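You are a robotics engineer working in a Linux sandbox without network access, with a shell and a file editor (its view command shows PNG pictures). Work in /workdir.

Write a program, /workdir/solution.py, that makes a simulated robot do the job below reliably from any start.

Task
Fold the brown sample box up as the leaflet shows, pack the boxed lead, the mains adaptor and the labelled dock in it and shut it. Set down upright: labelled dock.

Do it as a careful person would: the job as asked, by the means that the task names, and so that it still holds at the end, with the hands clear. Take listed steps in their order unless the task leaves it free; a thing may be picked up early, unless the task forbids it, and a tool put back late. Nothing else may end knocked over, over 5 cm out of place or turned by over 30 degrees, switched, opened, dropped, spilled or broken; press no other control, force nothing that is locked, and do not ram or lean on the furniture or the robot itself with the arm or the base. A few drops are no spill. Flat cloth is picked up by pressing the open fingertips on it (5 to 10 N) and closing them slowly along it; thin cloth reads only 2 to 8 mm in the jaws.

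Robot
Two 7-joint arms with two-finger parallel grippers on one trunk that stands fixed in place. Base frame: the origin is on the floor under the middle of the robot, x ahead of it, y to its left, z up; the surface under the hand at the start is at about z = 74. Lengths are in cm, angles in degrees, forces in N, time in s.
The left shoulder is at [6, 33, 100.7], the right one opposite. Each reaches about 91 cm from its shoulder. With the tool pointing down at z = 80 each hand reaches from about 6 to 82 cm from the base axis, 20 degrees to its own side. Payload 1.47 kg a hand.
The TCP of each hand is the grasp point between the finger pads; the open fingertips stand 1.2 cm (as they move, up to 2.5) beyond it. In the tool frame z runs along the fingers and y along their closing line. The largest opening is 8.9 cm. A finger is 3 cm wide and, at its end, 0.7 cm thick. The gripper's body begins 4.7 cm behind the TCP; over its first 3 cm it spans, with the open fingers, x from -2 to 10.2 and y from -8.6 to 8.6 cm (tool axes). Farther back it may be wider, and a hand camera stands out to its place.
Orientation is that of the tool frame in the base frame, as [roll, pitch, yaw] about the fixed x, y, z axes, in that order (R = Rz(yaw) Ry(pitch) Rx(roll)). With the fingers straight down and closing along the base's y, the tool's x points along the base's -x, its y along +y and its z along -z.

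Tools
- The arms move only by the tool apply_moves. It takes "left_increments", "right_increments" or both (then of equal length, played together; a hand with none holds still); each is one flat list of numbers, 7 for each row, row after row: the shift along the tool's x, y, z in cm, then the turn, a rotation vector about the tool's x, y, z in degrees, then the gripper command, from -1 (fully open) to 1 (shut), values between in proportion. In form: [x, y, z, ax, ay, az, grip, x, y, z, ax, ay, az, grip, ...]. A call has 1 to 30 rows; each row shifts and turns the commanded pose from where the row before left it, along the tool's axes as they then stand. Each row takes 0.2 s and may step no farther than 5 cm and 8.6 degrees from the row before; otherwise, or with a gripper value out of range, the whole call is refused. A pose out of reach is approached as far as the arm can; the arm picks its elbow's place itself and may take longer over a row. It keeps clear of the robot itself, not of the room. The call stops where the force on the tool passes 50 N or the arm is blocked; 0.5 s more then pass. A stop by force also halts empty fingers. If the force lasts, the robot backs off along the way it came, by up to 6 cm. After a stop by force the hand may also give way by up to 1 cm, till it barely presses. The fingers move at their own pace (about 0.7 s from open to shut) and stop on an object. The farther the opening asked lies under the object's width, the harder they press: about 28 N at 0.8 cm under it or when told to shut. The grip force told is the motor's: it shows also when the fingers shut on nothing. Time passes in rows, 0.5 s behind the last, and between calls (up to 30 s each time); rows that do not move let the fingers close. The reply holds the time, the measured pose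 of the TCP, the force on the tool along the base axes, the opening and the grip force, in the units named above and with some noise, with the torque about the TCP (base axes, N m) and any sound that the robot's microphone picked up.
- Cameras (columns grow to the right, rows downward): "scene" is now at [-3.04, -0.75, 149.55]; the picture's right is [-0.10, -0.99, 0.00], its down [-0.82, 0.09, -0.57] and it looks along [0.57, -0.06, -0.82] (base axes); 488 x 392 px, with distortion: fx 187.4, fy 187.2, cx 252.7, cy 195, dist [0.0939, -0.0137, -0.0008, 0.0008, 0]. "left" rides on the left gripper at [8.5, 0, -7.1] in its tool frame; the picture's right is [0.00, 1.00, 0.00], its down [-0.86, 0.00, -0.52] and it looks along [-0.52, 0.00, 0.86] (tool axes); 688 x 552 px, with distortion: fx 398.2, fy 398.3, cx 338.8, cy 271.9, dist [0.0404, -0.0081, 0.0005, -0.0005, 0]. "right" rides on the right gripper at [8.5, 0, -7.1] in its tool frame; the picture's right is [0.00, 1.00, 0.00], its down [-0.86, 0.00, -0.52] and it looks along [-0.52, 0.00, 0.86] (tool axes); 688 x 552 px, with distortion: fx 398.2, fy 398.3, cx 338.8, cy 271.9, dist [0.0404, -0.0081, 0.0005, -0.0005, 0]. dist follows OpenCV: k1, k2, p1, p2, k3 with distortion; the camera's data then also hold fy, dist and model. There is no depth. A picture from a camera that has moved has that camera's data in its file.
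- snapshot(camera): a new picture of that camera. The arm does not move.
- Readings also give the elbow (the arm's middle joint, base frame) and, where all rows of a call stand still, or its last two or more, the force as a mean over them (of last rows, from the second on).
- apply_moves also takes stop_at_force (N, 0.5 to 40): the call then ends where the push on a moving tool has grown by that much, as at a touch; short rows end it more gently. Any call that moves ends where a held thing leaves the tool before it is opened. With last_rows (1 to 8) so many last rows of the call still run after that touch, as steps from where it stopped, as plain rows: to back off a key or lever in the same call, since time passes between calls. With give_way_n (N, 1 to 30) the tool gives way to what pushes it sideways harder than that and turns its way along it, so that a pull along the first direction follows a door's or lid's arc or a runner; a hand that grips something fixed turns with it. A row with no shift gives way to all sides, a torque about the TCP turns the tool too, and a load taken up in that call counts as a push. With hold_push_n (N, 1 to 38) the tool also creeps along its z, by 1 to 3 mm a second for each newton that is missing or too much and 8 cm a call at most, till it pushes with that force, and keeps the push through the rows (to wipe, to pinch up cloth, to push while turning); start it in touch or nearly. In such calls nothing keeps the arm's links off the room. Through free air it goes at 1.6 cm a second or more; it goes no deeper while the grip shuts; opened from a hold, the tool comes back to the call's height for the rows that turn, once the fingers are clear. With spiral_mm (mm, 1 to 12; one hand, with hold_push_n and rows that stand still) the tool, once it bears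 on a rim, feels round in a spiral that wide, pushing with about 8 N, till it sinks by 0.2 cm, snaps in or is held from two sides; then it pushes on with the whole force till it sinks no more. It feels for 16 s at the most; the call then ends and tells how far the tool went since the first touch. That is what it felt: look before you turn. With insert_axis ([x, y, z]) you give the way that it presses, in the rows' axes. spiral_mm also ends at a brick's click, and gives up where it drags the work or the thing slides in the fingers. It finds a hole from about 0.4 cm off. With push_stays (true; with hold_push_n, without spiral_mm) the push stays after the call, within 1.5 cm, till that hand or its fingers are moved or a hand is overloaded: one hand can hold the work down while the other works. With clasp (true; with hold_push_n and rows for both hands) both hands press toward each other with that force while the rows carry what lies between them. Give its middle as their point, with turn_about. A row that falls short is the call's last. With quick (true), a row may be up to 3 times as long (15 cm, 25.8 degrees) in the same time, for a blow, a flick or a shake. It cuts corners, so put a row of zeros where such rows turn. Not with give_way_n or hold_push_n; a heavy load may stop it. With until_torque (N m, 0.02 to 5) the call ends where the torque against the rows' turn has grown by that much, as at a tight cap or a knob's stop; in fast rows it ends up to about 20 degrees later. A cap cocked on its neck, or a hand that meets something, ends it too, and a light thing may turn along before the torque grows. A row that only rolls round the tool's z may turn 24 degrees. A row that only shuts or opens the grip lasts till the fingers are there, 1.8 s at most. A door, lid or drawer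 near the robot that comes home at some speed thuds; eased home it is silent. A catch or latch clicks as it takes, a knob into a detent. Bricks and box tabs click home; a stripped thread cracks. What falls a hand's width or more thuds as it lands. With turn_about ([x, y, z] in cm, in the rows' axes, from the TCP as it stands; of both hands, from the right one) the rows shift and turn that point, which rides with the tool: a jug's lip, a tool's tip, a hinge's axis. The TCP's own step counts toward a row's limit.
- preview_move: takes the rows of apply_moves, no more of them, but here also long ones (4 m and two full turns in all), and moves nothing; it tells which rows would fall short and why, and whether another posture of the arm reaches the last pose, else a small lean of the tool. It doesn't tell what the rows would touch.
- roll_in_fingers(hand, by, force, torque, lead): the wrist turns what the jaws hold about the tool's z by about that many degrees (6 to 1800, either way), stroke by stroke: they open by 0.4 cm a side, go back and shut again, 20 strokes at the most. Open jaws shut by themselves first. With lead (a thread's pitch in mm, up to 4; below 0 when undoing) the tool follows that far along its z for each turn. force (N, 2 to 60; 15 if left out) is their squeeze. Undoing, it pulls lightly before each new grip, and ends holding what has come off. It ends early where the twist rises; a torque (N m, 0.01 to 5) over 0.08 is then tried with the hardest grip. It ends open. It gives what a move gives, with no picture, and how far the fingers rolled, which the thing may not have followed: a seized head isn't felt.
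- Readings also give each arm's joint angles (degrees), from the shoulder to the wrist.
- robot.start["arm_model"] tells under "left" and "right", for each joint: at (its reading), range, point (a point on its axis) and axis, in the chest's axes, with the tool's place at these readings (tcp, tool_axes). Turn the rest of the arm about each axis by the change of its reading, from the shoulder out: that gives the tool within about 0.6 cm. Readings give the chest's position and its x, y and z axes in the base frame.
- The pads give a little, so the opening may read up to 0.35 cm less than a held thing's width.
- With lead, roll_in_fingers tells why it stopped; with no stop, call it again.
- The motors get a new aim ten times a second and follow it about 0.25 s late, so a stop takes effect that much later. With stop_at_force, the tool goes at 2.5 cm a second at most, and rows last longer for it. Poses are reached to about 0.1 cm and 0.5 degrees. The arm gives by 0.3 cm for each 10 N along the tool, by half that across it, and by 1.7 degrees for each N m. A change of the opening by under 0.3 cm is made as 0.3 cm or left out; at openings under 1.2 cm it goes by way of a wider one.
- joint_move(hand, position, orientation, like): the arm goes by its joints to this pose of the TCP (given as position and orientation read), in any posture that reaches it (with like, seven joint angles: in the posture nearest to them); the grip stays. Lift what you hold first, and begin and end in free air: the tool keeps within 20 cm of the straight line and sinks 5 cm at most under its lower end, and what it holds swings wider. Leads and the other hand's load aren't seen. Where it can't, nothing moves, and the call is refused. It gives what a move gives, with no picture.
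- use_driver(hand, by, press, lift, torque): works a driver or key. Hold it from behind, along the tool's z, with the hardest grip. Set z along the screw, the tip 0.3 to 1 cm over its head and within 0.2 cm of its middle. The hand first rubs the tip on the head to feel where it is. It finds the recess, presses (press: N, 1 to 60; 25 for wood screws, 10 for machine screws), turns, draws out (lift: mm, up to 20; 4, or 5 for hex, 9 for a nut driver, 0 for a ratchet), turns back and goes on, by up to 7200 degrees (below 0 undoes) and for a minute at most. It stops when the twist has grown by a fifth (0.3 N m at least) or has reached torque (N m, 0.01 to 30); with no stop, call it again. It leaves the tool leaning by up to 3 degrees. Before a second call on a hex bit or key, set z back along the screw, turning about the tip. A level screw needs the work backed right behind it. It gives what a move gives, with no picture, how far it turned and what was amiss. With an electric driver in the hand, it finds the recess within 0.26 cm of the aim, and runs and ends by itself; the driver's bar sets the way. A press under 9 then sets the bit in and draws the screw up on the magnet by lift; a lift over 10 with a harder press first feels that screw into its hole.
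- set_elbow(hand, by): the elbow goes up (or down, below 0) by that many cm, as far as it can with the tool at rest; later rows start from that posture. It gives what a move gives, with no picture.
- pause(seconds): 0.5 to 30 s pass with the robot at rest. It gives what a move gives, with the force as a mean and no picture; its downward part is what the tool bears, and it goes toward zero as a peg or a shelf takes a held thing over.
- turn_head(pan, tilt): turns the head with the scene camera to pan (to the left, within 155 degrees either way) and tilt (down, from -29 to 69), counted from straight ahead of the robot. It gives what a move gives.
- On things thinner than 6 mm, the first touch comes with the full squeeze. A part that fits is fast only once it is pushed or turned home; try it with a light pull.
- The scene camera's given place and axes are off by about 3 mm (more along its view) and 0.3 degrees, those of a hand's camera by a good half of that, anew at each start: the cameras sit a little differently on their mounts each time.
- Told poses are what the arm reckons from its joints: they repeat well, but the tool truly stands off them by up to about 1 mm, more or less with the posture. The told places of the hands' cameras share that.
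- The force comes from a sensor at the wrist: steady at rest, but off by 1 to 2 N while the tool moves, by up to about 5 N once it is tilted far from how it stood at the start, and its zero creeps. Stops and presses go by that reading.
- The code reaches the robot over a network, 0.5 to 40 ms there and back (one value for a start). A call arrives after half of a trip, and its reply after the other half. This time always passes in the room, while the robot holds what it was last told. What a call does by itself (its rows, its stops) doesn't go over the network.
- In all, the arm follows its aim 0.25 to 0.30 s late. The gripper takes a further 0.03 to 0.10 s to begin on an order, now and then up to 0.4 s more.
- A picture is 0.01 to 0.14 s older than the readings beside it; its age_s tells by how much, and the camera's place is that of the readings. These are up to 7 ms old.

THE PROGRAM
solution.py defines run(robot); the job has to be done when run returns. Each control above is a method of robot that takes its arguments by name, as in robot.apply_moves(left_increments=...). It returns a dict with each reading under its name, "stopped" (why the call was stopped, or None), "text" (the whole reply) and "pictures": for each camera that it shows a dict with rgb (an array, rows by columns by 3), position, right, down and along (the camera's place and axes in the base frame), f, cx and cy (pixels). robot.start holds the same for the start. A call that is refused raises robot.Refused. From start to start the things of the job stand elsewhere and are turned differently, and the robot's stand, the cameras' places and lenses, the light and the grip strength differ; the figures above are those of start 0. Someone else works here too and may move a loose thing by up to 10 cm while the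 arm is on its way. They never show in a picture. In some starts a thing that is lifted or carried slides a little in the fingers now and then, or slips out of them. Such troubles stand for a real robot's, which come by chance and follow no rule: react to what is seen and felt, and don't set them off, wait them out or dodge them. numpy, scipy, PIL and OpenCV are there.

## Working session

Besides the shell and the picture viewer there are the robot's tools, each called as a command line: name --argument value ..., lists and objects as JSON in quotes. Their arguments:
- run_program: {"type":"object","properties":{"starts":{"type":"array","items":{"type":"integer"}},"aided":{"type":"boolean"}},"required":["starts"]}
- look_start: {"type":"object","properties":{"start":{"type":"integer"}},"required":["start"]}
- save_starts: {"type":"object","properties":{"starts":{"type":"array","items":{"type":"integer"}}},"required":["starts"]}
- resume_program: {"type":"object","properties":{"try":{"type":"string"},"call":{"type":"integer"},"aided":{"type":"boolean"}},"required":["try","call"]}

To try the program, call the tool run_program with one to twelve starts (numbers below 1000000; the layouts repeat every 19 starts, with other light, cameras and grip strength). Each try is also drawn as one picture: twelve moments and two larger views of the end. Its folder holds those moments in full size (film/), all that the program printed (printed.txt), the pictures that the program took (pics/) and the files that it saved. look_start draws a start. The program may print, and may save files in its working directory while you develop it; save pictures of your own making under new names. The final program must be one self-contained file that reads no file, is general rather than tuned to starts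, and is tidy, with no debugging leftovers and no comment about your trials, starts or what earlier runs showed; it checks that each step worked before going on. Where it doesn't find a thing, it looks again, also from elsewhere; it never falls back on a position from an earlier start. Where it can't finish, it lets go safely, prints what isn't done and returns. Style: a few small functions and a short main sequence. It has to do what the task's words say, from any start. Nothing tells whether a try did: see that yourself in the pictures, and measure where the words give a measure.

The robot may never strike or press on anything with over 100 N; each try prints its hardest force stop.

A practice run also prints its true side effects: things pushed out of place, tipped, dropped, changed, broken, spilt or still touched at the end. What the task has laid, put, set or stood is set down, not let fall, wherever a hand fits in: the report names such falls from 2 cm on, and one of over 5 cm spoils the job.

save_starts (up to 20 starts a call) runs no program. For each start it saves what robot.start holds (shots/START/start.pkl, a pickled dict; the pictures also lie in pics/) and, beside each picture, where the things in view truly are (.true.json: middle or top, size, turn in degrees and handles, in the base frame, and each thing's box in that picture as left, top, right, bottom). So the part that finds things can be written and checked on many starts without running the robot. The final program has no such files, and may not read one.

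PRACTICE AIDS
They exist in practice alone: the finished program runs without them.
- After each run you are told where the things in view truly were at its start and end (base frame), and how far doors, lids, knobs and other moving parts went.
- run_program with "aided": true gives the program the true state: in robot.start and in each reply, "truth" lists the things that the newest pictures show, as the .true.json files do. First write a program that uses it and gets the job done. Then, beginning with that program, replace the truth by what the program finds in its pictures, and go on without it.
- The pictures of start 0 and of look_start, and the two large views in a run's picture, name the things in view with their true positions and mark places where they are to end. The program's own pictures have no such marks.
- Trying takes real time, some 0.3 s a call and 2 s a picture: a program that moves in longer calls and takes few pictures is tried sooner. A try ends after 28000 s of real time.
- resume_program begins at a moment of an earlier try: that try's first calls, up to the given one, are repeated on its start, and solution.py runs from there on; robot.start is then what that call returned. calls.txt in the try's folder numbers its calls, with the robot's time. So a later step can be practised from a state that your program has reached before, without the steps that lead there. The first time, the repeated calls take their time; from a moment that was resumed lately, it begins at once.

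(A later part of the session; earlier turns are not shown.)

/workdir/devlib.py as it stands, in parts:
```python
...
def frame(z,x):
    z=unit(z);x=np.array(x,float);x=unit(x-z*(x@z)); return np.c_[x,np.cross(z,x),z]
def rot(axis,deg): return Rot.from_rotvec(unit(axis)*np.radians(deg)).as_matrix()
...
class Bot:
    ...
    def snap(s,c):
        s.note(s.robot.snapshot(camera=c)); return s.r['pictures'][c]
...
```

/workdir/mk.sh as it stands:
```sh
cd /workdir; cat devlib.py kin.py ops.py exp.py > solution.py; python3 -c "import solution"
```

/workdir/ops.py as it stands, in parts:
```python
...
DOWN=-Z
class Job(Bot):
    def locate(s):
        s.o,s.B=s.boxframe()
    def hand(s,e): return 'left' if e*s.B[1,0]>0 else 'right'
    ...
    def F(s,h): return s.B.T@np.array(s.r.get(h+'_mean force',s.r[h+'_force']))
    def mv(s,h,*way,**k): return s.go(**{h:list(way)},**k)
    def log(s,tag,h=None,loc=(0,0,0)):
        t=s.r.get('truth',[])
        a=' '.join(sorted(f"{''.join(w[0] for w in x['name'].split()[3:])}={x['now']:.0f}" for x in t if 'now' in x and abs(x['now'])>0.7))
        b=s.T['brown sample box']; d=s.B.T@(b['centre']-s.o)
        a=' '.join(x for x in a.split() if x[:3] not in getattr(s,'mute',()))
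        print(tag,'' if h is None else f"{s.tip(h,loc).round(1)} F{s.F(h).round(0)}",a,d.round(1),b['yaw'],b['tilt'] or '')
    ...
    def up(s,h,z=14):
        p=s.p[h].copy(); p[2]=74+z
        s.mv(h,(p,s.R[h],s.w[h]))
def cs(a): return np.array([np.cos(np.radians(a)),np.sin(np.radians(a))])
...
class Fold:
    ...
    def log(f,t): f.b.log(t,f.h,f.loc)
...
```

```bash
cd /workdir && ls runs | tail -8; ls start0/pics; ls pics | head -50; cat lib.py; cat summ.py; python3 - <<'E'
import json
d=json.load(open('shots/18/pics/000_scene.true.json')) if __import__('os').path.exists('shots/18/pics/000_scene.true.json') else None
import glob
print(glob.glob('shots/18/*')+glob.glob('shots/18/pics/*'))
print(json.dumps(d)[:5000])
E
```

```text
025_start18
026_start18
027_start18
028_start18
029_start18
030_start18
031_start5
031_start7
000_left.json
000_left.png
000_right.json
000_right.png
000_scene.json
000_scene.png
a.png
all.png
b.png
import json,numpy as np,cv2
def loadpic(p):
    d=json.load(open(p+'.json')); d={k:(np.array(v) if isinstance(v,list) else v) for k,v in d.items()}
    d['rgb']=cv2.imread(p+'.png')[:,:,::-1].copy(); return d
def project(pic,P):
    Q=np.asarray(P,float)-pic['position']
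    z=Q@pic['along']; x=Q@pic['right']/z; y=Q@pic['down']/z
    k1,k2,p1,p2,k3=pic['dist']; r2=x*x+y*y; f=1+k1*r2+k2*r2*r2+k3*r2**3
    u=pic['f']*(x*f+2*p1*x*y+p2*(r2+2*x*x))+pic['cx']; v=pic['fy']*(y*f+p1*(r2+2*y*y)+2*p2*x*y)+pic['cy']
    bad=(z<=0)|(r2>3.5)
    return np.where(bad,-1e4,u),np.where(bad,-1e4,v)
def ortho(pic,o,ex,ey,xr,yr,res):
    X,Y=np.meshgrid(np.arange(*xr,res),np.arange(*yr,res))
    P=np.array(o)+X[...,None]*np.array(ex)+Y[...,None]*np.array(ey)
    u,v=project(pic,P)
    return cv2.remap(pic['rgb'],u.astype('f'),v.astype('f'),cv2.INTER_CUBIC)
import json,pickle,numpy as np
for s in range(19):
    T={}
    for c in ['scene','left','right']:
        for t in json.load(open(f'shots/{s}/pics/000_{c}.true.json'))['things']: T[t['name']]=t
    d=pickle.load(open(f'shots/{s}/start.pkl','rb'))
    print('---',s,d['left_position'],d['right_position'],d['head pan, tilt'],d['pictures']['scene']['position'],d['pictures']['scene']['f'],d['pictures']['left']['f'],d['pictures']['left']['rgb'].shape)
    print('   ','; '.join(f"{n[-7:]} {t.get('centre',t.get('top'))} {t['yaw']}" for n,t in T.items() if 'size' in t and 'inside' not in n))
    print('   ',[t['size'] for n,t in T.items() if 'size' in t][:6])
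['shots/18/start.pkl', 'shots/18/pics', 'shots/18/pics/000_scene.png', 'shots/18/pics/000_left.json', 'shots/18/pics/000_left.png', 'shots/18/pics/000_scene.json', 'shots/18/pics/000_scene.true.json', 'shots/18/pics/000_right.true.json', 'shots/18/pics/000_right.png', 'shots/18/pics/000_left.true.json', 'shots/18/pics/000_right.json']
{"time_s": 0.0, "things": [{"name": "brown sample box", "centre": [44.5, 24.1, 74.1], "size": [22.3, 17.3, 0.3], "yaw": 179.0, "tilt": 0, "foot_top_z": [74.0, 74.3], "box": [162, 170, 223, 225]}, {"name": "boxed lead", "centre": [55.5, -32.1, 75.4], "size": [7.8, 4.6, 2.0], "yaw": -126.0, "tilt": 0, "foot_top_z": [74.4, 76.4], "box": [335, 166, 362, 186]}, {"name": "brown sample box inside", "top": [44.5, 24.0, 74.3], "size": [19.6, 13.6], "yaw": 179.0}, {"name": "mains adaptor", "centre": [49.1, -27.0, 75.7], "size": [4.6, 3.8, 2.6], "yaw": -131.0, "tilt": 0, "foot_top_z": [74.4, 77.0], "box": [328, 181, 345, 197]}, {"name": "labelled dock", "centre": [42.5, -21.7, 76.8], "size": [4.4, 6.6, 4.8], "yaw": -124.0, "tilt": 0, "foot_top_z": [74.4, 79.2], "box": [312, 191, 333, 215]}, {"name": "brown sample box left side", "centre": [58.8, 23.8, 74.1], "moves": "turns", "axis": [-0.03, -1.0, 0.0], "pivot": [55.6, 23.8, 74.1], "now": 0.0, "shut_open": [90.0, 0.0], "box": [179, 158, 225, 173]}, {"name": "brown sample box left back ear", "centre": [58.5, 12.5, 74.1], "handles": [[57.2, 10.3, 74.1]], "moves": "turns", "axis": [-1.0, 0.03, 0.0], "pivot": [58.6, 15.4, 74.1], "now": 0.0, "shut_open": [90.0, 0.0], "box": [222, 161, 239, 173]}, {"name": "brown sample box back wall", "centre": [44.2, 12.3, 74.1], "moves": "turns", "axis": [-1.0, 0.03, 0.0], "pivot": [44.2, 15.5, 74.1], "now": -0.0, "shut_open": [90.0, 0.0], "box": [213, 173, 239, 226]}, {"name":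 "brown sample box left front ear", "centre": [59.0, 35.0, 74.1], "handles": [[57.9, 37.3, 74.1]], "moves": "turns", "axis": [1.0, -0.03, 0.0], "pivot": [59.0, 32.1, 74.1], "now": -0.0, "shut_open": [90.0, 0.0], "box": [164, 158, 183, 170]}, {"name": "brown sample box front wall", "centre": [44.8, 35.9, 74.1], "moves": "turns", "axis": [1.0, -0.03, 0.0], "pivot": [44.7, 32.8, 74.1], "now": -0.0, "shut_open": [90.0, 0.0], "box": [143, 169, 179, 222]}, {"name": "brown sample box wall top", "centre": [44.9, 39.4, 74.1], "moves": "turns", "axis": [1.0, -0.03, 0.0], "pivot": [44.8, 39.1, 74.1], "now": -0.0, "shut_open": [90.0, 0.0], "box": [141, 170, 162, 220]}, {"name": "brown sample box left lid wing", "centre": [57.0, 0.3, 74.1], "handles": [[59.2, -1.3, 74.1]], "moves": "turns", "axis": [-0.03, -1.0, 0.0], "pivot": [54.6, 0.7, 74.1], "now": 0.0, "shut_open": [90.0, 0.0], "box": [241, 165, 279, 177]}, {"name": "brown sample box lid", "centre": [43.9, 1.0, 74.1], "moves": "turns", "axis": [-1.0, 0.03, 0.0], "pivot": [44.1, 9.2, 74.1], "now": 0.0, "shut_open": [90.0, 0.0], "box": [232, 175, 281, 229]}, {"name": "brown sample box inner wall", "centre": [44.9, 42.9, 74.1], "handles": [[45.0, 45.2, 74.1]], "moves": "turns", "axis": [1.0, -0.03, 0.0], "pivot": [44.9, 39.8, 74.1], "now": -0.0, "shut_open": [90.0, 0.0], "box": [124, 169, 160, 220]}, {"name": "brown sample box right side", "centre": [30.2, 24.5, 74.1], "moves": "turns", "axis": [0.03, 1.0, 0.0], "pivot": [33.3, 24.4, 74.1], "now": 0.0, "shut_open": [90.0, 0.0], "box": [158, 221, 212, 242]}, {"name": "brown sample box right back ear", "centre": [29.9, 13.2, 74.1], "handles": [[30.2, 11.0, 74.1]], "moves": "turns", "axis": [-1.0, 0.03, 0.0], "pivot": [29.9, 16.2, 74.1], "now": 0.0, "shut_open": [90.0, 0.0], "box": [209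, 225, 229, 243]}]}
```

View /workdir/start0/pics/000_scene.png

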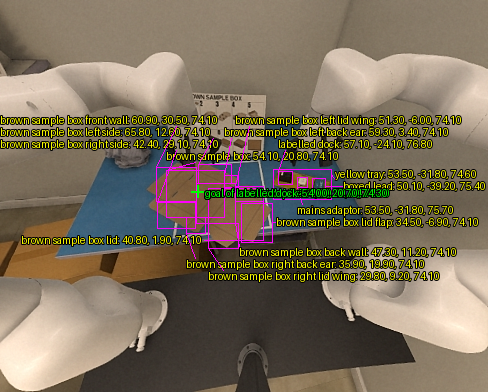

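```bash
cd /workdir && cat runs/031_start5/printed.txt | cut -c1-200 | tail -40; tail -45 runs/031_start5/calls.txt | cut -c1-120; ls runs/031_start5 runs/031_start5/pics; grep -l . runs/*/pics/*.png 2>/dev/null | head -40
```

```text
top [3.1 6.8 2.6] F[ 2. 13. 18.] rbe=-37 rfe=-37 rs=150 [0.  0.  0.1] 170.0 
off [ 3.  13.2 11. ] F[-0. -0.  0.] rbe=-28 rfe=-28 rs=89 [0.  0.  0.1] 170.0 
top [ 3.  -6.9  2.9] F[ 1. -3. 15.] lbe=-22 lfe=-22 ls=145 rbe=-28 rfe=-28 rs=89 [0.  0.  0.1] 171.0 
off [  3.  -13.1  11.1] F[-0. -0.  0.] lbe=-12 lfe=-12 ls=86 rbe=-28 rfe=-28 rs=89 [0.  0.  0.1] 171.0 
   stopped: stopped in row 10 (right hand): the force on the tool passed its limit at 51 N (the readings are from after the stop); the commanded pose is now the measured one
   ik error right [28.76 17.18 87.57] 0.6203484269157535
ears  lbe=82 lfe=83 rbe=82 rfe=85 rs=85 [0.  0.  0.2] 171.0 
  in [21.9  0.   0.1] F[11.  1.  4.] lfe=83 ls=84 rfe=85 rs=85 [ 0.1 -0.1  0.1] 171.0 
rolled [21.9  0.1  0.3] F[12. -0.  0.] iw=1 lfe=83 ls=84 rfe=85 rs=85 wt=2 [ 0.1 -0.1  0.1] 171.0 
yawed [22.   0.1  0.3] F[13. -0.  1.] iw=2 lfe=83 ls=84 rfe=85 rs=85 wt=2 [ 0.1 -0.1  0.1] 171.0 
lifted [21.   0.   4.3] F[8. 1. 2.] fw=9 iw=11 lfe=83 ls=84 rfe=85 rs=85 wt=12 [ 0.1 -0.1  0.1] 171.0 
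lifted [19.2  0.1  7.2] F[5. 0. 2.] fw=20 iw=14 lfe=83 ls=84 rfe=85 rs=85 wt=18 [ 0.1 -0.1  0.1] 171.0 
lifted [16.8  0.   9.8] F[4. 1. 2.] fw=36 iw=13 lfe=83 ls=84 rfe=85 rs=85 wt=18 [ 0.1 -0.1  0.1] 171.0 
rest [20.6 -0.   9.6] F[-0. -0.  0.] fw=10 lfe=83 ls=84 rfe=85 rs=85 wt=5 [ 0.1 -0.1  0.1] 171.0 
80 [11.3  0.  11.2] F[ 1. -0.  1.] fw=73 iw=7 lfe=87 ls=83 rfe=87 rs=85 wt=13 [0.  0.  0.1] 171.0 
105 [ 7.3  0.  11.6] F[ 1. -0.  0.] fw=90 iw=8 lfe=91 ls=83 rfe=91 rs=85 wt=14 [0.  0.  0.1] 171.0 
120 [ 6.1 -0.  11.2] F[3. 0. 1.] fw=91 iw=12 lfe=96 ls=83 rfe=98 rs=84 wt=20 [0.  0.  0.1] 171.0 
135 [ 4.9  0.  10.3] F[ 3. -1.  2.] fw=91 iw=13 lfe=99 ls=83 rfe=102 rs=84 wt=32 [0.  0.  0.1] 171.0 
150 [ 4.1 -0.   9.3] F[3. 0. 3.] fw=91 iw=13 lfe=99 ls=83 rfe=102 rs=84 wt=46 [0.1 0.  0.1] 171.0 
165 [ 3.5 -0.   8. ] F[ 2. -0.  5.] fw=91 iw=15 lfe=100 ls=83 rfe=102 rs=84 wt=60 [0.1 0.  0.1] 171.0 
180 [ 3.4 -0.   6.8] F[1. 1. 7.] fw=91 iw=36 lfe=98 ls=84 rfe=100 rs=84 wt=57 [ 0.1 -0.1  0.1] 171.0 
195 [ 3.4 -0.2  5.6] F[1. 0. 7.] fw=91 iw=63 lfe=96 ls=84 rfe=97 rs=84 wt=47 [ 0.1 -0.1  0.1] 171.0 
210 [ 3.8 -0.2  4.5] F[-1. -1.  6.] fw=91 iw=78 lfe=94 ls=85 rfe=94 rs=85 wt=49 [ 0.1 -0.1  0.1] 171.0 
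225 [ 4.3 -0.3  3.7] F[-4.  1. 11.] fw=88 iw=93 lfe=89 ls=85 rfe=89 rs=85 wt=49 [ 0.1 -0.1  0.1] 171.0 
240 [ 4.9 -0.3  3.1] F[-11.   2.  16.] fw=89 iw=105 lfe=89 ls=86 rfe=89 rs=86 wt=50 [ 0.1 -0.1  0.1] 171.0 
255 [ 6.1 -0.3  2.4] F[-11.  -2.  10.] fw=90 iw=112 lfe=90 ls=87 rfe=90 rs=87 wt=57 [ 0.6 -0.1  0.1] 171.0 
270 [ 6.9 -0.2  2.2] F[-18.   1.  13.] fw=90 iw=114 lfe=90 ls=88 rfe=90 rs=88 wt=59 [ 1.2 -0.1  0.1] 171.0 
home [ 7.  -0.2  2.2] F[-19.   0.  11.] fw=90 iw=114 lfe=90 ls=88 rfe=90 rs=88 wt=59 [ 1.3 -0.1  0.1] 171.0 
free [ 5.6  0.  11.9] F[-0. -0.  0.] fw=52 iw=65 lfe=84 ls=86 rfe=86 rs=88 wt=32 [ 1.3 -0.1  0.1] 171.0 
61 156.8 s apply_moves
62 161.6 s apply_moves
63 168.1 s pause
64 171.8 s apply_moves
65 175.1 s joint_move
66 178.4 s apply_moves
67 183.2 s apply_moves
68 189.7 s pause
69 193.2 s apply_moves
70 193.9 s apply_moves
71 195.1 s apply_moves
72 196.7 s joint_move
73 198.9 s apply_moves
74 200.6 s apply_moves
75 202.4 s apply_moves
76 204.7 s joint_move
77 206.2 s apply_moves
78 207.2 s apply_moves
79 208.3 s apply_moves
80 210.8 s apply_moves
81 212.6 s apply_moves
82 213.7 s apply_moves
83 215.1 s apply_moves
84 216.5 s apply_moves
85 219.0 s apply_moves
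86 221.6 s apply_moves
87 224.1 s apply_moves
88 225.8 s apply_moves
89 227.4 s apply_moves
90 233.3 s apply_moves
91 236.3 s apply_moves
92 237.8 s apply_moves
93 239.3 s apply_moves
94 240.9 s apply_moves
95 242.6 s apply_moves
96 244.2 s apply_moves
97 245.7 s apply_moves
98 247.2 s apply_moves
99 248.8 s apply_moves
100 250.3 s apply_moves
101 251.8 s apply_moves
102 253.4 s apply_moves
103 254.7 s apply_moves
104 257.9 s apply_moves
105 257.9 s snapshot
runs/031_start5:
calls.txt
film
film.png
pics
printed.txt
solution.py

runs/031_start5/pics:
000_left.json
000_left.png
000_right.json
000_right.png
000_scene.json
000_scene.png
136_left.json
136_left.png
runs/002_start4/pics/000_left.png
runs/002_start4/pics/000_right.png
runs/002_start4/pics/000_scene.png
runs/002_start4/pics/002_left.png
runs/002_start4/pics/004_left.png
runs/002_start4/pics/006_left.png
runs/002_start4/pics/009_left.png
runs/002_start4/pics/011_left.png
runs/002_start4/pics/013_left.png
runs/002_start4/pics/016_left.png
runs/002_start4/pics/018_left.png
runs/002_start4/pics/020_left.png
runs/002_start4/pics/023_left.png
runs/002_start4/pics/025_left.png
runs/002_start4/pics/028_left.png
runs/002_start4/pics/030_left.png
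runs/002_start4/pics/032_left.png
runs/002_start4/pics/035_scene.png
runs/003_start4/pics/000_left.png
runs/003_start4/pics/000_right.png
runs/003_start4/pics/000_scene.png
runs/003_start4/pics/013_scene.png
runs/003_start4/pics/017_left.png
runs/003_start4/pics/018_right.png
runs/004_start4/pics/000_left.png
runs/004_start4/pics/000_right.png
runs/004_start4/pics/000_scene.png
runs/004_start4/pics/019_left.png
runs/004_start4/pics/020_right.png
runs/005_start4/pics/033_left.png
runs/006_start7/pics/000_left.png
runs/006_start7/pics/000_right.png
runs/006_start7/pics/000_scene.png
runs/006_start7/pics/005_right.png
runs/006_start7/pics/008_right.png
runs/006_start7/pics/010_right.png
runs/006_start7/pics/013_right.png
runs/006_start7/pics/015_right.png
runs/006_start7/pics/018_right.png
runs/008_start4/pics/000_left.png
```

```bash
cd /workdir && cat > exp.py <<'E'
def run(robot):
    b=Job(robot); b.w['left']=b.w['right']=0; b.locate(); b.mute=('lbe','rbe')
    far=np.sign(b.B[0,1]); h=b.hand(1); print(h,far)
    def W(Po,lean,w,phi=0,v=0):
        R=rot(Y,lean)@rot(X,far*phi)@frame(DOWN,far*Y)
        return b.W((Po[0],v,Po[1]),R,w,(0,np.sign(R[0,1])*w/2,0))
    def wall(a,lean=30):
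        n=np.array([cs(a)[1],-cs(a)[0]])
        return W((8.65,0.15)+5.1*cs(a)+0.15*n,lean,8.8)
    b.up(h,15)
    b.mv(h,W((16,13),30,8.8),W((15,4),30,8.8),wall(48),step=2); b.log('seat',h)
    for A in (60,75,88):
        b.mv(h,*[wall(a) for a in np.linspace(A-12,A,4)],step=0.5,settle=1); b.log(A,h)
    b.mv(h,W((8.95,5.1),30,5.8),*[W((8.95,5.1),30,5.8)]*3); b.log('over',h)
    for a in range(180,261,10):
        Pi=(7.9,6.5)+4.0*cs(a)+0.15*np.array([cs(a)[1],-cs(a)[0]]); lean=20*(260-a)/80
        w=(8.9-Pi[0])/cs(lean)[0]
        b.mv(h,W((8.9,Pi[1]-w*cs(lean)[1]),lean,w),step=0.25,turn=2,settle=1); b.log(f"{a} w={b.r[h+'_opening']} g={b.r[h+'_finger_force']}",h)
    b.mv(h,W((8.85,2.6),0,w,30,far*2),step=0.5,turn=4,settle=1); b.log(f"lean w={b.r[h+'_opening']} g={b.r[h+'_finger_force']}",h)
    b.mv(h,W((8.85,2.6),0,1.25,30,far*2),settle=3); b.log(f"w={b.r[h+'_opening']} g={b.r[h+'_finger_force']}",h)
    for z in (2.2,1.9,1.6,1.3,1.0,0.7,0.4):
        b.mv(h,W((8.85,z),0,1.25,30,far*2),step=0.15,settle=2); b.log(f"w={b.r[h+'_opening']} g={b.r[h+'_finger_force']}",h)
        if b.F(h)[2]>28: break
    b.snap('scene')
    b.mv(h,W((9.8,z+1),0,3.5,30,far*2),settle=4); b.up(h,16); b.log('free',h)
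    b.snap(h)
E
sh mk.sh
```

```text
(no output)
```

resume_program --try "031_start5" --call 104 --aided true

```text
start 5: the program ran to its end; ended at 298 s after 28 calls; force stops 1, the hardest at 51 N; side effects: sample box is still touched; picture: runs/032_start5/film.png
truly, at the start (base frame, cm): brown sample box middle [42.7, 27.3, 74.1], turned 170.0 degrees; boxed lead middle [48.0, -22.5, 75.4], turned -30.0 degrees; brown sample box inside top [42.7, 27.1, 74.3], turned 170.0 degrees; mains adaptor middle [43.7, -29.5, 75.7], turned -35.0 degrees; labelled dock middle [39.2, -36.8, 76.8], turned -28.0 degrees; brown sample box back wall middle [40.8, 15.6, 74.1], turned to -0.0 degrees (shut 90.0, open 0.0); brown sample box left back ear middle [55.0, 13.8, 74.1], turned to 0.0 degrees (shut 90.0, open 0.0); brown sample box left side middle [56.8, 24.9, 74.1], turned to 0.0 degrees (shut 90.0, open 0.0); yellow tray middle [43.7, -29.5, 74.6], turned -32.0 degrees; brown sample box lid middle [38.9, 4.5, 74.1], turned to 0.0 degrees (shut 90.0, open 0.0); brown sample box front wall middle [44.7, 38.9, 74.1], turned to -0.0 degrees (shut 90.0, open 0.0); brown sample box right back ear middle [26.8, 18.5, 74.1], turned to 0.0 degrees (shut 90.0, open 0.0); brown sample box left lid wing middle [51.8, 1.9, 74.1], turned to 0.0 degrees (shut 90.0, open 0.0); brown sample box left front ear middle [58.7, 36.0, 74.1], turned to -0.0 degrees (shut 90.0, open 0.0); brown sample box right side middle [28.6, 29.6, 74.1], turned to 0.0 degrees (shut 90.0, open 0.0); brown sample box wall top middle [45.3, 42.4, 74.1], turned to -0.0 degrees (shut 90.0, open 0.0)
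truly, at the end (base frame, cm): brown sample box middle [43.6, 29.0, 74.1], turned 171.0 degrees; boxed lead middle [48.0, -22.5, 75.4], turned -30.0 degrees; brown sample box inside top [43.6, 28.8, 74.3], turned 171.0 degrees; brown sample box back wall middle [41.8, 17.3, 74.2], turned to 0.0 degrees (shut 90.0, open 0.0); brown sample box inner wall middle [45.2, 38.5, 80.9], turned to 71.1 degrees (shut 90.0, open 0.0); brown sample box left back ear middle [50.6, 19.0, 77.5], turned to 81.9 degrees (shut 90.0, open 0.0); brown sample box right back ear middle [34.0, 21.7, 77.4], turned to 82.0 degrees (shut 90.0, open 0.0); brown sample box wall top middle [45.6, 41.4, 79.5], turned to 36.7 degrees (shut 90.0, open 0.0); brown sample box left side middle [54.9, 27.2, 77.3], turned to 86.3 degrees (shut 90.0, open 0.0); brown sample box right side middle [32.5, 30.8, 77.3], turned to 88.3 degrees (shut 90.0, open 0.0); brown sample box front wall middle [45.3, 39.5, 76.6], turned to 51.9 degrees (shut 90.0, open 0.0); brown sample box left front ear middle [53.3, 36.1, 77.5], turned to 84.4 degrees (shut 90.0, open 0.0); brown sample box right front ear middle [36.8, 38.7, 77.4], turned to 86.0 degrees (shut 90.0, open 0.0); brown sample box lid middle [40.0, 6.2, 74.2], turned to -0.0 degrees (shut 90.0, open 0.0); brown sample box right lid wing middle [26.9, 7.9, 74.2], turned to 0.1 degrees (shut 90.0, open 0.0); brown sample box lid flap middle [38.3, -4.6, 74.2], turned to 0.0 degrees (shut 90.0, open 0.0)
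truly, parts that move: brown sample box back wall turns from 90 (shut) to 0 (open) degrees: -0 at the start, -0.1 to 0.3 on the way, 0 at the end; brown sample box left back ear turns from 90 (shut) to 0 (open) degrees: 0 at the start, -27.9 to 140 on the way, 81.9 at the end; brown sample box left side turns from 90 (shut) to 0 (open) degrees: 0 at the start, 0 to 147.2 on the way, 86.3 at the end; brown sample box lid turns from 90 (shut) to 0 (open) degrees: 0 at the start, 0 to 0.1 on the way, -0 at the end; brown sample box front wall turns from 90 (shut) to 0 (open) degrees: -0 at the start, -1.1 to 91.3 on the way, 51.9 at the end; brown sample box right back ear turns from 90 (shut) to 0 (open) degrees: 0 at the start, -54.9 to 140.7 on the way, 82 at the end; brown sample box left lid wing turns from 90 (shut) to 0 (open) degrees: 0 at the start, 0 to 0.1 on the way, 0.1 at the end; brown sample box left front ear turns from 90 (shut) to 0 (open) degrees: -0 at the start, -27.9 to 142.6 on the way, 84.4 at the end
 rs=87 wt=32 [0.  0.  0.1] 171.0 
180 w=5.28 g=1.9 [ 6.5 -0.   5.7] F[ 2. -1.  1.] fw=88 iw=66 lfe=89 ls=85 rfe=89 rs=87 wt=32 [0.  0.  0.1] 171.0 
190 w=5.28 g=0.5 [ 6.5 -0.   5.3] F[ 1. -1.  2.] fw=88 iw=72 lfe=89 ls=85 rfe=89 rs=87 wt=34 [0.  0.  0.1] 171.0 
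200 w=4.92 g=1.1 [ 6.6 -0.   4.7] F[ 1. -1.  2.] fw=89 iw=77 lfe=89 ls=85 rfe=90 rs=87 wt=37 [0.  0.  0.1] 171.0 
210 w=4.63 g=1.5 [ 6.7 -0.   4.2] F[ 1. -1.  2.] fw=88 iw=83 lfe=89 ls=85 rfe=89 rs=87 wt=40 [0.  0.  0.1] 171.0 
220 w=4.2 g=1.4 [ 6.9 -0.   3.8] F[ 1. -1.  2.] fw=88 iw=89 lfe=89 ls=85 rfe=89 rs=87 wt=43 [0.  0.  0.1] 171.0 
   stopped: stopped in row 3 (left hand): the held thing left the tool; the commanded pose is now the measured one
230 w=3.72 g=1.3 [ 7.1 -0.   3.4] F[-0. -0.  3.] fw=89 iw=96 lfe=89 ls=85 rfe=90 rs=87 wt=43 [0.  0.  0.1] 171.0 
240 w=3.12 g=3.3 [ 7.4 -0.1  3.2] F[1. 0. 6.] fw=89 iw=103 lfe=90 ls=85 rfe=90 rs=87 wt=44 [0.  0.  0.1] 171.0 
250 w=2.59 g=2.2 [ 7.6 -0.1  2.9] F[-1. -0.  4.] fw=89 iw=108 lfe=90 ls=86 rfe=90 rs=87 wt=47 [0.  0.  0.1] 171.0 
260 w=1.96 g=3.1 [ 7.9 -0.1  2.7] F[-2. -0.  4.] fw=90 iw=113 lfe=90 ls=87 rfe=90 rs=87 wt=52 [0.  0.  0.1] 171.0 
   stopped: stopped in row 8 (left hand): the held thing left the tool; the commanded pose is now the measured one
lean w=1.96 g=2.7 [ 8.  -1.6  2.5] F[ 0. -2.  0.] fw=90 iw=116 lfe=90 ls=87 rfe=90 rs=87 wt=51 [0.  0.  0.1] 171.0 
w=1.36 g=3.7 [ 8.2 -1.7  2.5] F[-0.  3.  0.] fw=90 iw=120 lfe=90 ls=88 rfe=90 rs=88 wt=54 [0.  0.  0.1] 171.0 
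w=1.32 g=2.8 [ 8.2 -2.   2.3] F[-0.  1.  3.] fw=90 iw=120 lfe=90 ls=88 rfe=90 rs=88 wt=55 [0.  0.  0.1] 171.0 
w=1.32 g=1.9 [ 8.2 -2.   2.1] F[-0.  0.  3.] fw=90 iw=120 lfe=90 ls=88 rfe=90 rs=88 wt=55 [0.  0.  0.1] 171.0 
   stopped: stopped in row 3 (left hand): the held thing left the tool; the commanded pose is now the measured one
w=1.32 g=2.9 [ 8.3 -2.   1.8] F[ 0. -1. -1.] fw=90 iw=120 lfe=90 ls=88 rfe=90 rs=88 wt=55 [0.  0.  0.1] 171.0 
w=1.32 g=2.2 [ 8.3 -2.   1.7] F[0. 2. 9.] fw=90 iw=120 lfe=90 ls=88 rfe=90 rs=88 wt=56 [0.  0.  0.1] 171.0 
w=1.27 g=2.0 [ 8.3 -2.   1.6] F[-0.  4. 18.] fw=90 iw=118 lfe=90 ls=88 rfe=90 rs=88 wt=58 [0.  0.  0.1] 171.0 
w=1.27 g=2.2 [ 8.3 -2.   1.5] F[-2.  6. 23.] fw=90 iw=111 lfe=90 ls=88 rfe=90 rs=88 wt=65 [0.  0.  0.1] 171.0 
w=1.32 g=2.4 [ 8.3 -2.   1.4] F[-2.  7. 28.] fw=90 iw=107 lfe=90 ls=88 rfe=90 rs=88 wt=70 [0.  0.  0.1] 171.0 
free [ 8.  -2.  13.8] F[-1. -0. -0.] fw=52 iw=71 lfe=84 ls=86 rs=88 wt=37 [0.  0.  0.1] 171.0
```

```bash
cd /workdir && tail -18 runs/032_start5/calls.txt; ls runs/032_start5/film runs/032_start5/pics
```

```text
115 274.5 s apply_moves
116 275.7 s apply_moves
117 276.8 s apply_moves
118 278.5 s apply_moves
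119 280.1 s apply_moves
120 282.6 s apply_moves
121 284.5 s apply_moves
122 286.0 s apply_moves
123 287.4 s apply_moves
124 288.8 s apply_moves
125 290.5 s apply_moves
126 291.8 s apply_moves
127 293.2 s apply_moves
128 294.5 s apply_moves
129 294.5 s snapshot
130 296.1 s apply_moves
131 297.6 s apply_moves
132 297.6 s snapshot
runs/032_start5/film:
00_0s.png
01_17s.png
02_40s.png
03_57s.png
04_76s.png
05_94s.png
06_126s.png
07_157s.png
08_190s.png
09_224s.png
10_278s.png
11_298s.png

runs/032_start5/pics:
164_scene.json
164_scene.png
167_left.json
167_left.png
```

View /workdir/runs/032_start5/film.png

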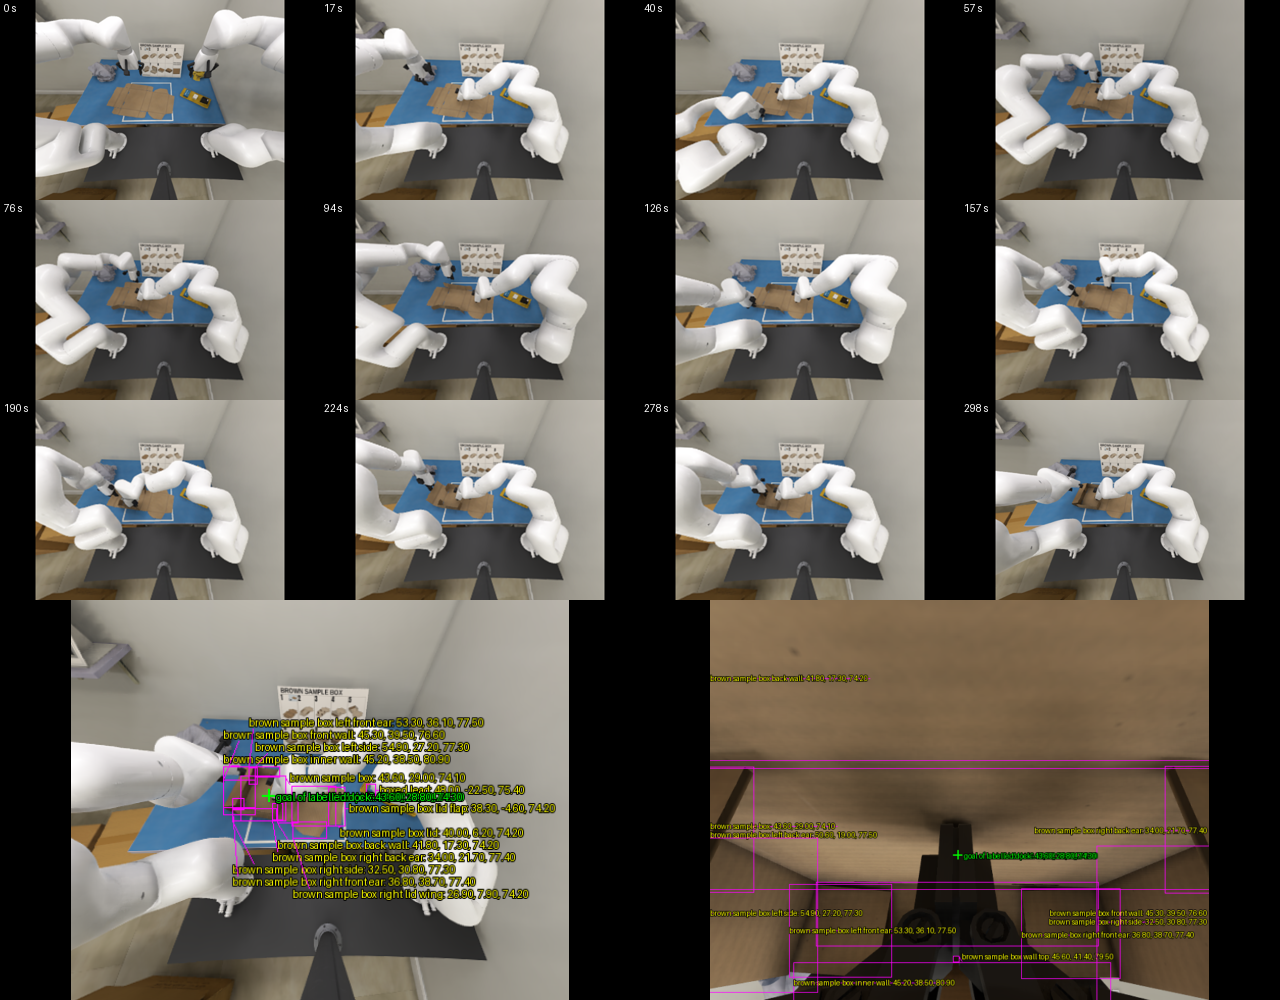

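```bash
cd /workdir && cat > exp.py <<'E'
def run(robot):
    b=Job(robot); b.w['right']=0; b.locate(); b.mute=('lbe','rbe')
    far=np.sign(b.B[0,1]); h=b.hand(1)
    def W(Po,lean,w,phi=0,v=0):
        R=rot(Y,lean)@rot(X,far*phi)@frame(DOWN,far*Y)
        return b.W((Po[0],v,Po[1]),R,w,(0,np.sign(R[0,1])*w/2,0))
    b.mv(h,W((8.8,2.2),0,1.96,30,far*2),settle=1)
    b.w[h]=1.0
    b.mv(h,W((8.8,2.2),0,1.0,30,far*2),settle=5); b.log(f"w={b.r[h+'_opening']} g={b.r[h+'_finger_force']}",h)
    for z in (1.6,1.3,1.0,0.7,0.4,0.1,-0.2):
        b.mv(h,W((8.8,z),0,1.0,30,far*2),step=0.15,settle=2); b.log(f"w={b.r[h+'_opening']} g={b.r[h+'_finger_force']}",h)
        if b.F(h)[2]>36: break
    b.mv(h,W((9.8,2.5),0,3.5,30,far*2),settle=4); b.up(h,16); b.log('free',h)
    b.snap(h)
E
sh mk.sh
```

```text
(no output)
```

resume_program --try "032_start5" --call 120 --aided true

```text
start 5: the program ran to its end; ended at 299 s after 12 calls; force stops 0; side effects: sample box is still touched; picture: runs/033_start5/film.png
truly, at the start (base frame, cm): brown sample box middle [42.7, 27.3, 74.1], turned 170.0 degrees; boxed lead middle [48.0, -22.5, 75.4], turned -30.0 degrees; brown sample box inside top [42.7, 27.1, 74.3], turned 170.0 degrees; mains adaptor middle [43.7, -29.5, 75.7], turned -35.0 degrees; labelled dock middle [39.2, -36.8, 76.8], turned -28.0 degrees; brown sample box back wall middle [40.8, 15.6, 74.1], turned to -0.0 degrees (shut 90.0, open 0.0); brown sample box left back ear middle [55.0, 13.8, 74.1], turned to 0.0 degrees (shut 90.0, open 0.0); brown sample box left side middle [56.8, 24.9, 74.1], turned to 0.0 degrees (shut 90.0, open 0.0); yellow tray middle [43.7, -29.5, 74.6], turned -32.0 degrees; brown sample box lid middle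 [38.9, 4.5, 74.1], turned to 0.0 degrees (shut 90.0, open 0.0); brown sample box front wall middle [44.7, 38.9, 74.1], turned to -0.0 degrees (shut 90.0, open 0.0); brown sample box right back ear middle [26.8, 18.5, 74.1], turned to 0.0 degrees (shut 90.0, open 0.0); brown sample box left lid wing middle [51.8, 1.9, 74.1], turned to 0.0 degrees (shut 90.0, open 0.0); brown sample box left front ear middle [58.7, 36.0, 74.1], turned to -0.0 degrees (shut 90.0, open 0.0); brown sample box right side middle [28.6, 29.6, 74.1], turned to 0.0 degrees (shut 90.0, open 0.0); brown sample box wall top middle [45.3, 42.4, 74.1], turned to -0.0 degrees (shut 90.0, open 0.0)
truly, at the end (base frame, cm): brown sample box middle [43.7, 29.0, 74.1], turned 171.0 degrees; boxed lead middle [48.0, -22.5, 75.4], turned -30.0 degrees; brown sample box inside top [43.6, 28.8, 74.3], turned 171.0 degrees; brown sample box back wall middle [41.8, 17.3, 74.1], turned to 0.0 degrees (shut 90.0, open 0.0); brown sample box inner wall middle [45.2, 38.5, 80.8], turned to 71.0 degrees (shut 90.0, open 0.0); brown sample box left back ear middle [50.6, 19.0, 77.5], turned to 81.9 degrees (shut 90.0, open 0.0); brown sample box right back ear middle [34.0, 21.7, 77.4], turned to 82.0 degrees (shut 90.0, open 0.0); brown sample box wall top middle [45.6, 41.4, 79.5], turned to 38.4 degrees (shut 90.0, open 0.0); brown sample box left side middle [54.9, 27.2, 77.3], turned to 86.3 degrees (shut 90.0, open 0.0); brown sample box right side middle [32.5, 30.8, 77.3], turned to 88.3 degrees (shut 90.0, open 0.0); brown sample box front wall middle [45.3, 39.5, 76.6], turned to 51.9 degrees (shut 90.0, open 0.0); brown sample box left front ear middle [53.3, 36.2, 77.5], turned to 84.4 degrees (shut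 90.0, open 0.0); brown sample box right front ear middle [36.8, 38.7, 77.4], turned to 86.0 degrees (shut 90.0, open 0.0); brown sample box lid middle [40.0, 6.2, 74.1], turned to -0.0 degrees (shut 90.0, open 0.0); brown sample box right lid wing middle [26.9, 7.9, 74.2], turned to 0.1 degrees (shut 90.0, open 0.0); brown sample box lid flap middle [38.3, -4.6, 74.2], turned to 0.0 degrees (shut 90.0, open 0.0)
truly, parts that move: brown sample box back wall turns from 90 (shut) to 0 (open) degrees: -0 at the start, -0 to -0 on the way, 0 at the end; brown sample box left back ear turns from 90 (shut) to 0 (open) degrees: 0 at the start, 0 to 81.9 on the way, 81.9 at the end; brown sample box left side turns from 90 (shut) to 0 (open) degrees: 0 at the start, 0 to 88.3 on the way, 86.3 at the end; brown sample box lid turns from 90 (shut) to 0 (open) degrees: 0 at the start, 0 to 0 on the way, -0 at the end; brown sample box front wall turns from 90 (shut) to 0 (open) degrees: -0 at the start, -0 to 90.4 on the way, 51.9 at the end; brown sample box right back ear turns from 90 (shut) to 0 (open) degrees: 0 at the start, 0 to 82 on the way, 82 at the end; brown sample box left lid wing turns from 90 (shut) to 0 (open) degrees: 0 at the start, 0 to 0 on the way, 0 at the end; brown sample box left front ear turns from 90 (shut) to 0 (open) degrees: -0 at the start, -0 to 90 on the way, 84.4 at the end
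w=1.2 g=4.7 [ 8.3 -1.9  2.2] F[ 0.  1. -0.] fw=90 iw=121 lfe=90 ls=88 rfe=90 rs=88 wt=56 [0.  0.  0.1] 171.0 
w=1.12 g=3.5 [ 8.3 -2.1  1.8] F[-0.  0.  4.] fw=90 iw=120 lfe=90 ls=88 rfe=90 rs=88 wt=57 [0.  0.  0.1] 171.0 
w=1.12 g=2.9 [ 8.4 -2.1  1.7] F[-0.  1.  7.] fw=90 iw=120 lfe=90 ls=88 rfe=90 rs=88 wt=58 [0.  0.  0.1] 171.0 
w=1.08 g=2.8 [ 8.3 -2.1  1.6] F[-0.  3. 13.] fw=90 iw=119 lfe=90 ls=88 rfe=90 rs=88 wt=59 [0.  0.  0.1] 171.0 
w=1.03 g=2.0 [ 8.4 -2.1  1.6] F[-0.  5. 21.] fw=90 iw=116 lfe=90 ls=88 rfe=90 rs=88 wt=63 [0.  0.  0.1] 171.0 
w=1.08 g=1.6 [ 8.4 -2.1  1.5] F[-1.  7. 27.] fw=90 iw=110 lfe=90 ls=88 rfe=90 rs=88 wt=69 [0.  0.  0.1] 171.0 
w=1.08 g=1.9 [ 8.4 -2.1  1.5] F[-1.  9. 34.] fw=90 iw=110 lfe=90 ls=88 rfe=90 rs=88 wt=69 [0.  0.  0.1] 171.0 
w=1.08 g=2.1 [ 8.4 -2.1  1.4] F[-3. 12. 42.] fw=90 iw=110 lfe=90 ls=88 rfe=90 rs=88 wt=69 [ 0.  -0.1  0.1] 171.0 
free [ 8.1 -2.  13.9] F[-1. -1. -0.] fw=52 iw=71 lfe=84 ls=86 rfe=86 rs=88 wt=38 [ 0.  -0.1  0.1] 171.0
```

```bash
cd /workdir; python3 - <<'E'
import json,numpy as np,collections
A=collections.defaultdict(list)
for s in range(19):
    T={}
    for c in ['scene','left','right']:
        for t in json.load(open(f'shots/{s}/pics/000_{c}.true.json'))['things']: T[t['name'].replace('brown sample box ','')]=t
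    b=T['brown sample box']
    o=np.array(b['centre'][:2])
    # refine frame from far-apart pivots
    u=np.array(T['inner wall']['centre'][:2])-np.array(T['lid flap']['centre'][:2]) if 'lid flap' in T and 'inner wall' in T else None
    if u is None: continue
    u/=np.linalg.norm(u); v=np.array([-u[1],u[0]])
    for n,t in T.items():
        for k in('pivot','centre','top'):
            if k in t and ('now' in t or 'inside' in n):
                d=np.array(t[k][:2])-o; A[n,k].append((d@u,d@v,t[k][2]-74))
        for hh in t.get('handles',[]):
            d=np.array(hh[:2])-o; A[n,'handle'].append((d@u,d@v,hh[2]-74))
for k in sorted(A): a=np.array(A[k]); print(k,len(a),a.mean(0).round(2),a.std(0).round(2))
print(T['lid'],T['brown sample box'])
E
```

```text
{'name': 'brown sample box lid', 'centre': [43.9, 1.0, 74.1], 'moves': 'turns', 'axis': [-1.0, 0.03, 0.0], 'pivot': [44.1, 9.2, 74.1], 'now': 0.0, 'shut_open': [90.0, 0.0], 'box': [438, 11, 676, 247]} {'name': 'brown sample box', 'centre': [44.5, 24.1, 74.1], 'size': [22.3, 17.3, 0.3], 'yaw': 179.0, 'tilt': 0, 'foot_top_z': [74.0, 74.3], 'box': [641, 137, 696, 251]}
```

```bash
cd /workdir && ls runs/033_start5/pics runs/002_start4/pics runs/003_start4/pics | tr '\n' ' '; python3 - <<'E'
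import json
d=json.load(open('shots/18/pics/000_left.true.json'))
print({k:v for k,v in d.items() if k!='things'})
E
```

```text
runs/002_start4/pics: 000_left.json 000_left.png 000_right.json 000_right.png 000_scene.json 000_scene.png 002_left.json 002_left.png 004_left.json 004_left.png 006_left.json 006_left.png 009_left.json 009_left.png 011_left.json 011_left.png 013_left.json 013_left.png 016_left.json 016_left.png 018_left.json 018_left.png 020_left.json 020_left.png 023_left.json 023_left.png 025_left.json 025_left.png 028_left.json 028_left.png 030_left.json 030_left.png 032_left.json 032_left.png 035_scene.json 035_scene.png  runs/003_start4/pics: 000_left.json 000_left.png 000_right.json 000_right.png 000_scene.json 000_scene.png 013_scene.json 013_scene.png 017_left.json 017_left.png 018_right.json 018_right.png  runs/033_start5/pics: 169_left.json 169_left.png {'time_s': 0.0}
```

```bash
cd /workdir && python3 - <<'E'
import json,numpy as np,collections,glob
A=collections.defaultdict(list)
for s in range(19):
    T={}
    for c in ['scene','left','right']:
        for t in json.load(open(f'shots/{s}/pics/000_{c}.true.json'))['things']: T[t['name'].replace('brown sample box ','')]=t
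    b=T['brown sample box']
    o=np.array(b['centre'][:2])
    a=np.radians(b['yaw']-90); u=np.array([np.cos(a),np.sin(a)]); v=np.array([-u[1],u[0]])
    for n,t in T.items():
        for k in('pivot','centre','top'):
            if k in t and ('now' in t or 'inside' in n):
                d=np.array(t[k][:2])-o; A[n,k].append((d@u,d@v,t[k][2]-74))
        for hh in t.get('handles',[]):
            d=np.array(hh[:2])-o; A[n,'handle'].append((d@u,d@v,hh[2]-74))
for k in sorted(A): a=np.array(A[k]); print(k,len(a),a.mean(0).round(2),a.std(0).round(2))
E
```

```text
('back wall', 'centre') 19 [-11.82   0.     0.12] [0.04 0.08 0.05]
('back wall', 'pivot') 19 [-8.66 -0.01  0.12] [0.04 0.07 0.05]
('front wall', 'centre') 17 [11.82  0.    0.12] [0.03 0.08 0.05]
('front wall', 'pivot') 17 [ 8.66 -0.    0.12] [0.04 0.06 0.05]
('inner wall', 'centre') 4 [18.74 -0.06  0.17] [0.04 0.12 0.08]
('inner wall', 'handle') 4 [21.09 -0.09  0.17] [0.03 0.14 0.08]
('inner wall', 'pivot') 4 [15.66 -0.08  0.17] [0.04 0.08 0.08]
('inside', 'top') 19 [-0.17 -0.01  0.31] [0.05 0.05 0.02]
('left back ear', 'centre') 18 [-11.26 -14.31   0.11] [0.09 0.08 0.03]
('left back ear', 'handle') 18 [-13.52 -13.09   0.11] [0.08 0.08 0.03]
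('left back ear', 'pivot') 18 [ -8.31 -14.38   0.11] [0.09 0.07 0.03]
('left front ear', 'centre') 6 [ 11.26 -14.29   0.13] [0.12 0.09 0.05]
('left front ear', 'handle') 6 [ 13.53 -13.09   0.13] [0.09 0.09 0.05]
('left front ear', 'pivot') 6 [  8.33 -14.38   0.13] [0.1  0.05 0.05]
('left lid wing', 'centre') 12 [-23.5  -13.16   0.1 ] [0.08 0.15 0.  ]
('left lid wing', 'handle') 12 [-25.05 -15.41   0.1 ] [0.09 0.15 0.  ]
('left lid wing', 'pivot') 12 [-23.13 -10.71   0.1 ] [0.08 0.13 0.  ]
('left side', 'centre') 16 [ -0.   -14.32   0.11] [0.07 0.04 0.03]
('left side', 'pivot') 16 [ -0.   -11.15   0.11] [0.07 0.05 0.03]
('lid', 'centre') 16 [-23.12  -0.03   0.1 ] [0.03 0.13 0.  ]
('lid', 'pivot') 16 [-14.96  -0.03   0.1 ] [0.05 0.08 0.  ]
('lid flap', 'centre') 13 [-33.98  -0.06   0.1 ] [0.04 0.16 0.  ]
('lid flap', 'handle') 13 [-35.97  -0.08   0.1 ] [0.04 0.18 0.  ]
('lid flap', 'pivot') 13 [-31.26  -0.05   0.1 ] [0.05 0.16 0.  ]
('right back ear', 'centre') 16 [-11.29  14.28   0.1 ] [0.08 0.07 0.  ]
('right back ear', 'handle') 16 [-13.54  13.85   0.1 ] [0.09 0.09 0.  ]
('right back ear', 'pivot') 16 [-8.34 14.35  0.1 ] [0.1  0.06 0.  ]
('right front ear', 'centre') 8 [11.27 14.3   0.15] [0.07 0.08 0.1 ]
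('right front ear', 'handle') 8 [13.53 13.86  0.15] [0.07 0.06 0.1 ]
('right front ear', 'pivot') 8 [ 8.31 14.38  0.15] [0.07 0.07 0.1 ]
('right lid wing', 'centre') 14 [-23.53  13.11   0.1 ] [0.07 0.12 0.  ]
('right lid wing', 'handle') 14 [-25.08  15.36   0.1 ] [0.07 0.13 0.  ]
('right lid wing', 'pivot') 14 [-23.16  10.66   0.1 ] [0.06 0.12 0.  ]
('right side', 'centre') 18 [ 0.   14.31  0.12] [0.09 0.04 0.07]
('right side', 'pivot') 18 [-0.   11.15  0.12] [0.09 0.03 0.07]
('wall top', 'centre') 8 [15.33 -0.02  0.14] [0.04 0.1  0.07]
('wall top', 'pivot') 8 [14.96  0.    0.14] [0.04 0.1  0.07]
```

View /workdir/runs/033_start5/pics/169_left.png

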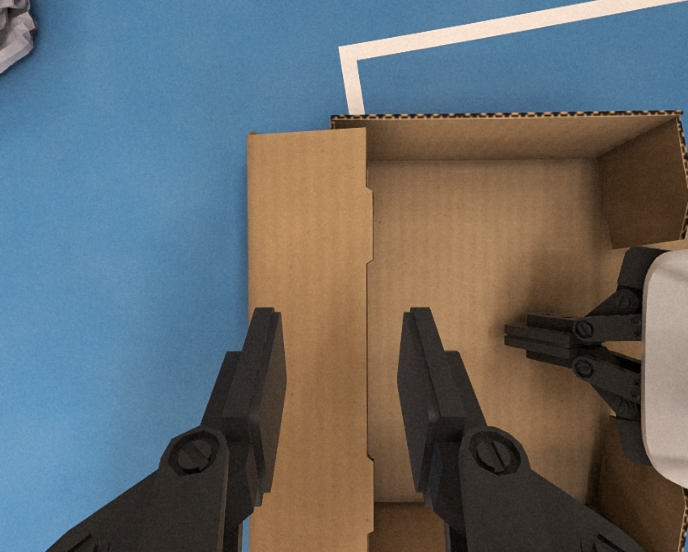

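```bash
cd /workdir && tail -13 runs/033_start5/calls.txt; cat > exp.py <<'E'
def run(robot):
    b=Job(robot); b.w['right']=0; b.locate(); b.mute=('lbe','rbe')
    far=np.sign(b.B[0,1]); h=b.hand(1)
    def lg(t):
        T=b.T; b.log(f"{t} w={b.r[h+'_opening']} g={b.r[h+'_finger_force']} {[T[k]['now'] for k in ('front wall','wall top','inner wall','left side','right side')]}",h)
    lg('start')
    for w in (0.7,0.3):
        b.w[h]=w
        b.mv(h,(b.p[h],b.R[h],w),settle=6); lg(w)
    for i in range(4):
        if b.F(h)[2]>34: break
        b.mv(h,(b.p[h]-0.3*Z,b.R[h],w),step=0.15,settle=2); lg('down')
    b.mv(h,(b.p[h]+1.5*Z,b.R[h],w),settle=2); lg('up')
    b.mv(h,(b.p[h],b.R[h],3.5),settle=4); lg('open'); b.up(h,16); b.log('free',h)
    b.snap(h)
E
sh mk.sh
```

```text
120 282.6 s apply_moves
121 284.1 s apply_moves
122 285.8 s apply_moves
123 287.6 s apply_moves
124 288.9 s apply_moves
125 290.2 s apply_moves
126 291.6 s apply_moves
127 292.9 s apply_moves
128 294.3 s apply_moves
129 295.6 s apply_moves
130 297.1 s apply_moves
131 299.2 s apply_moves
132 299.3 s snapshot
```

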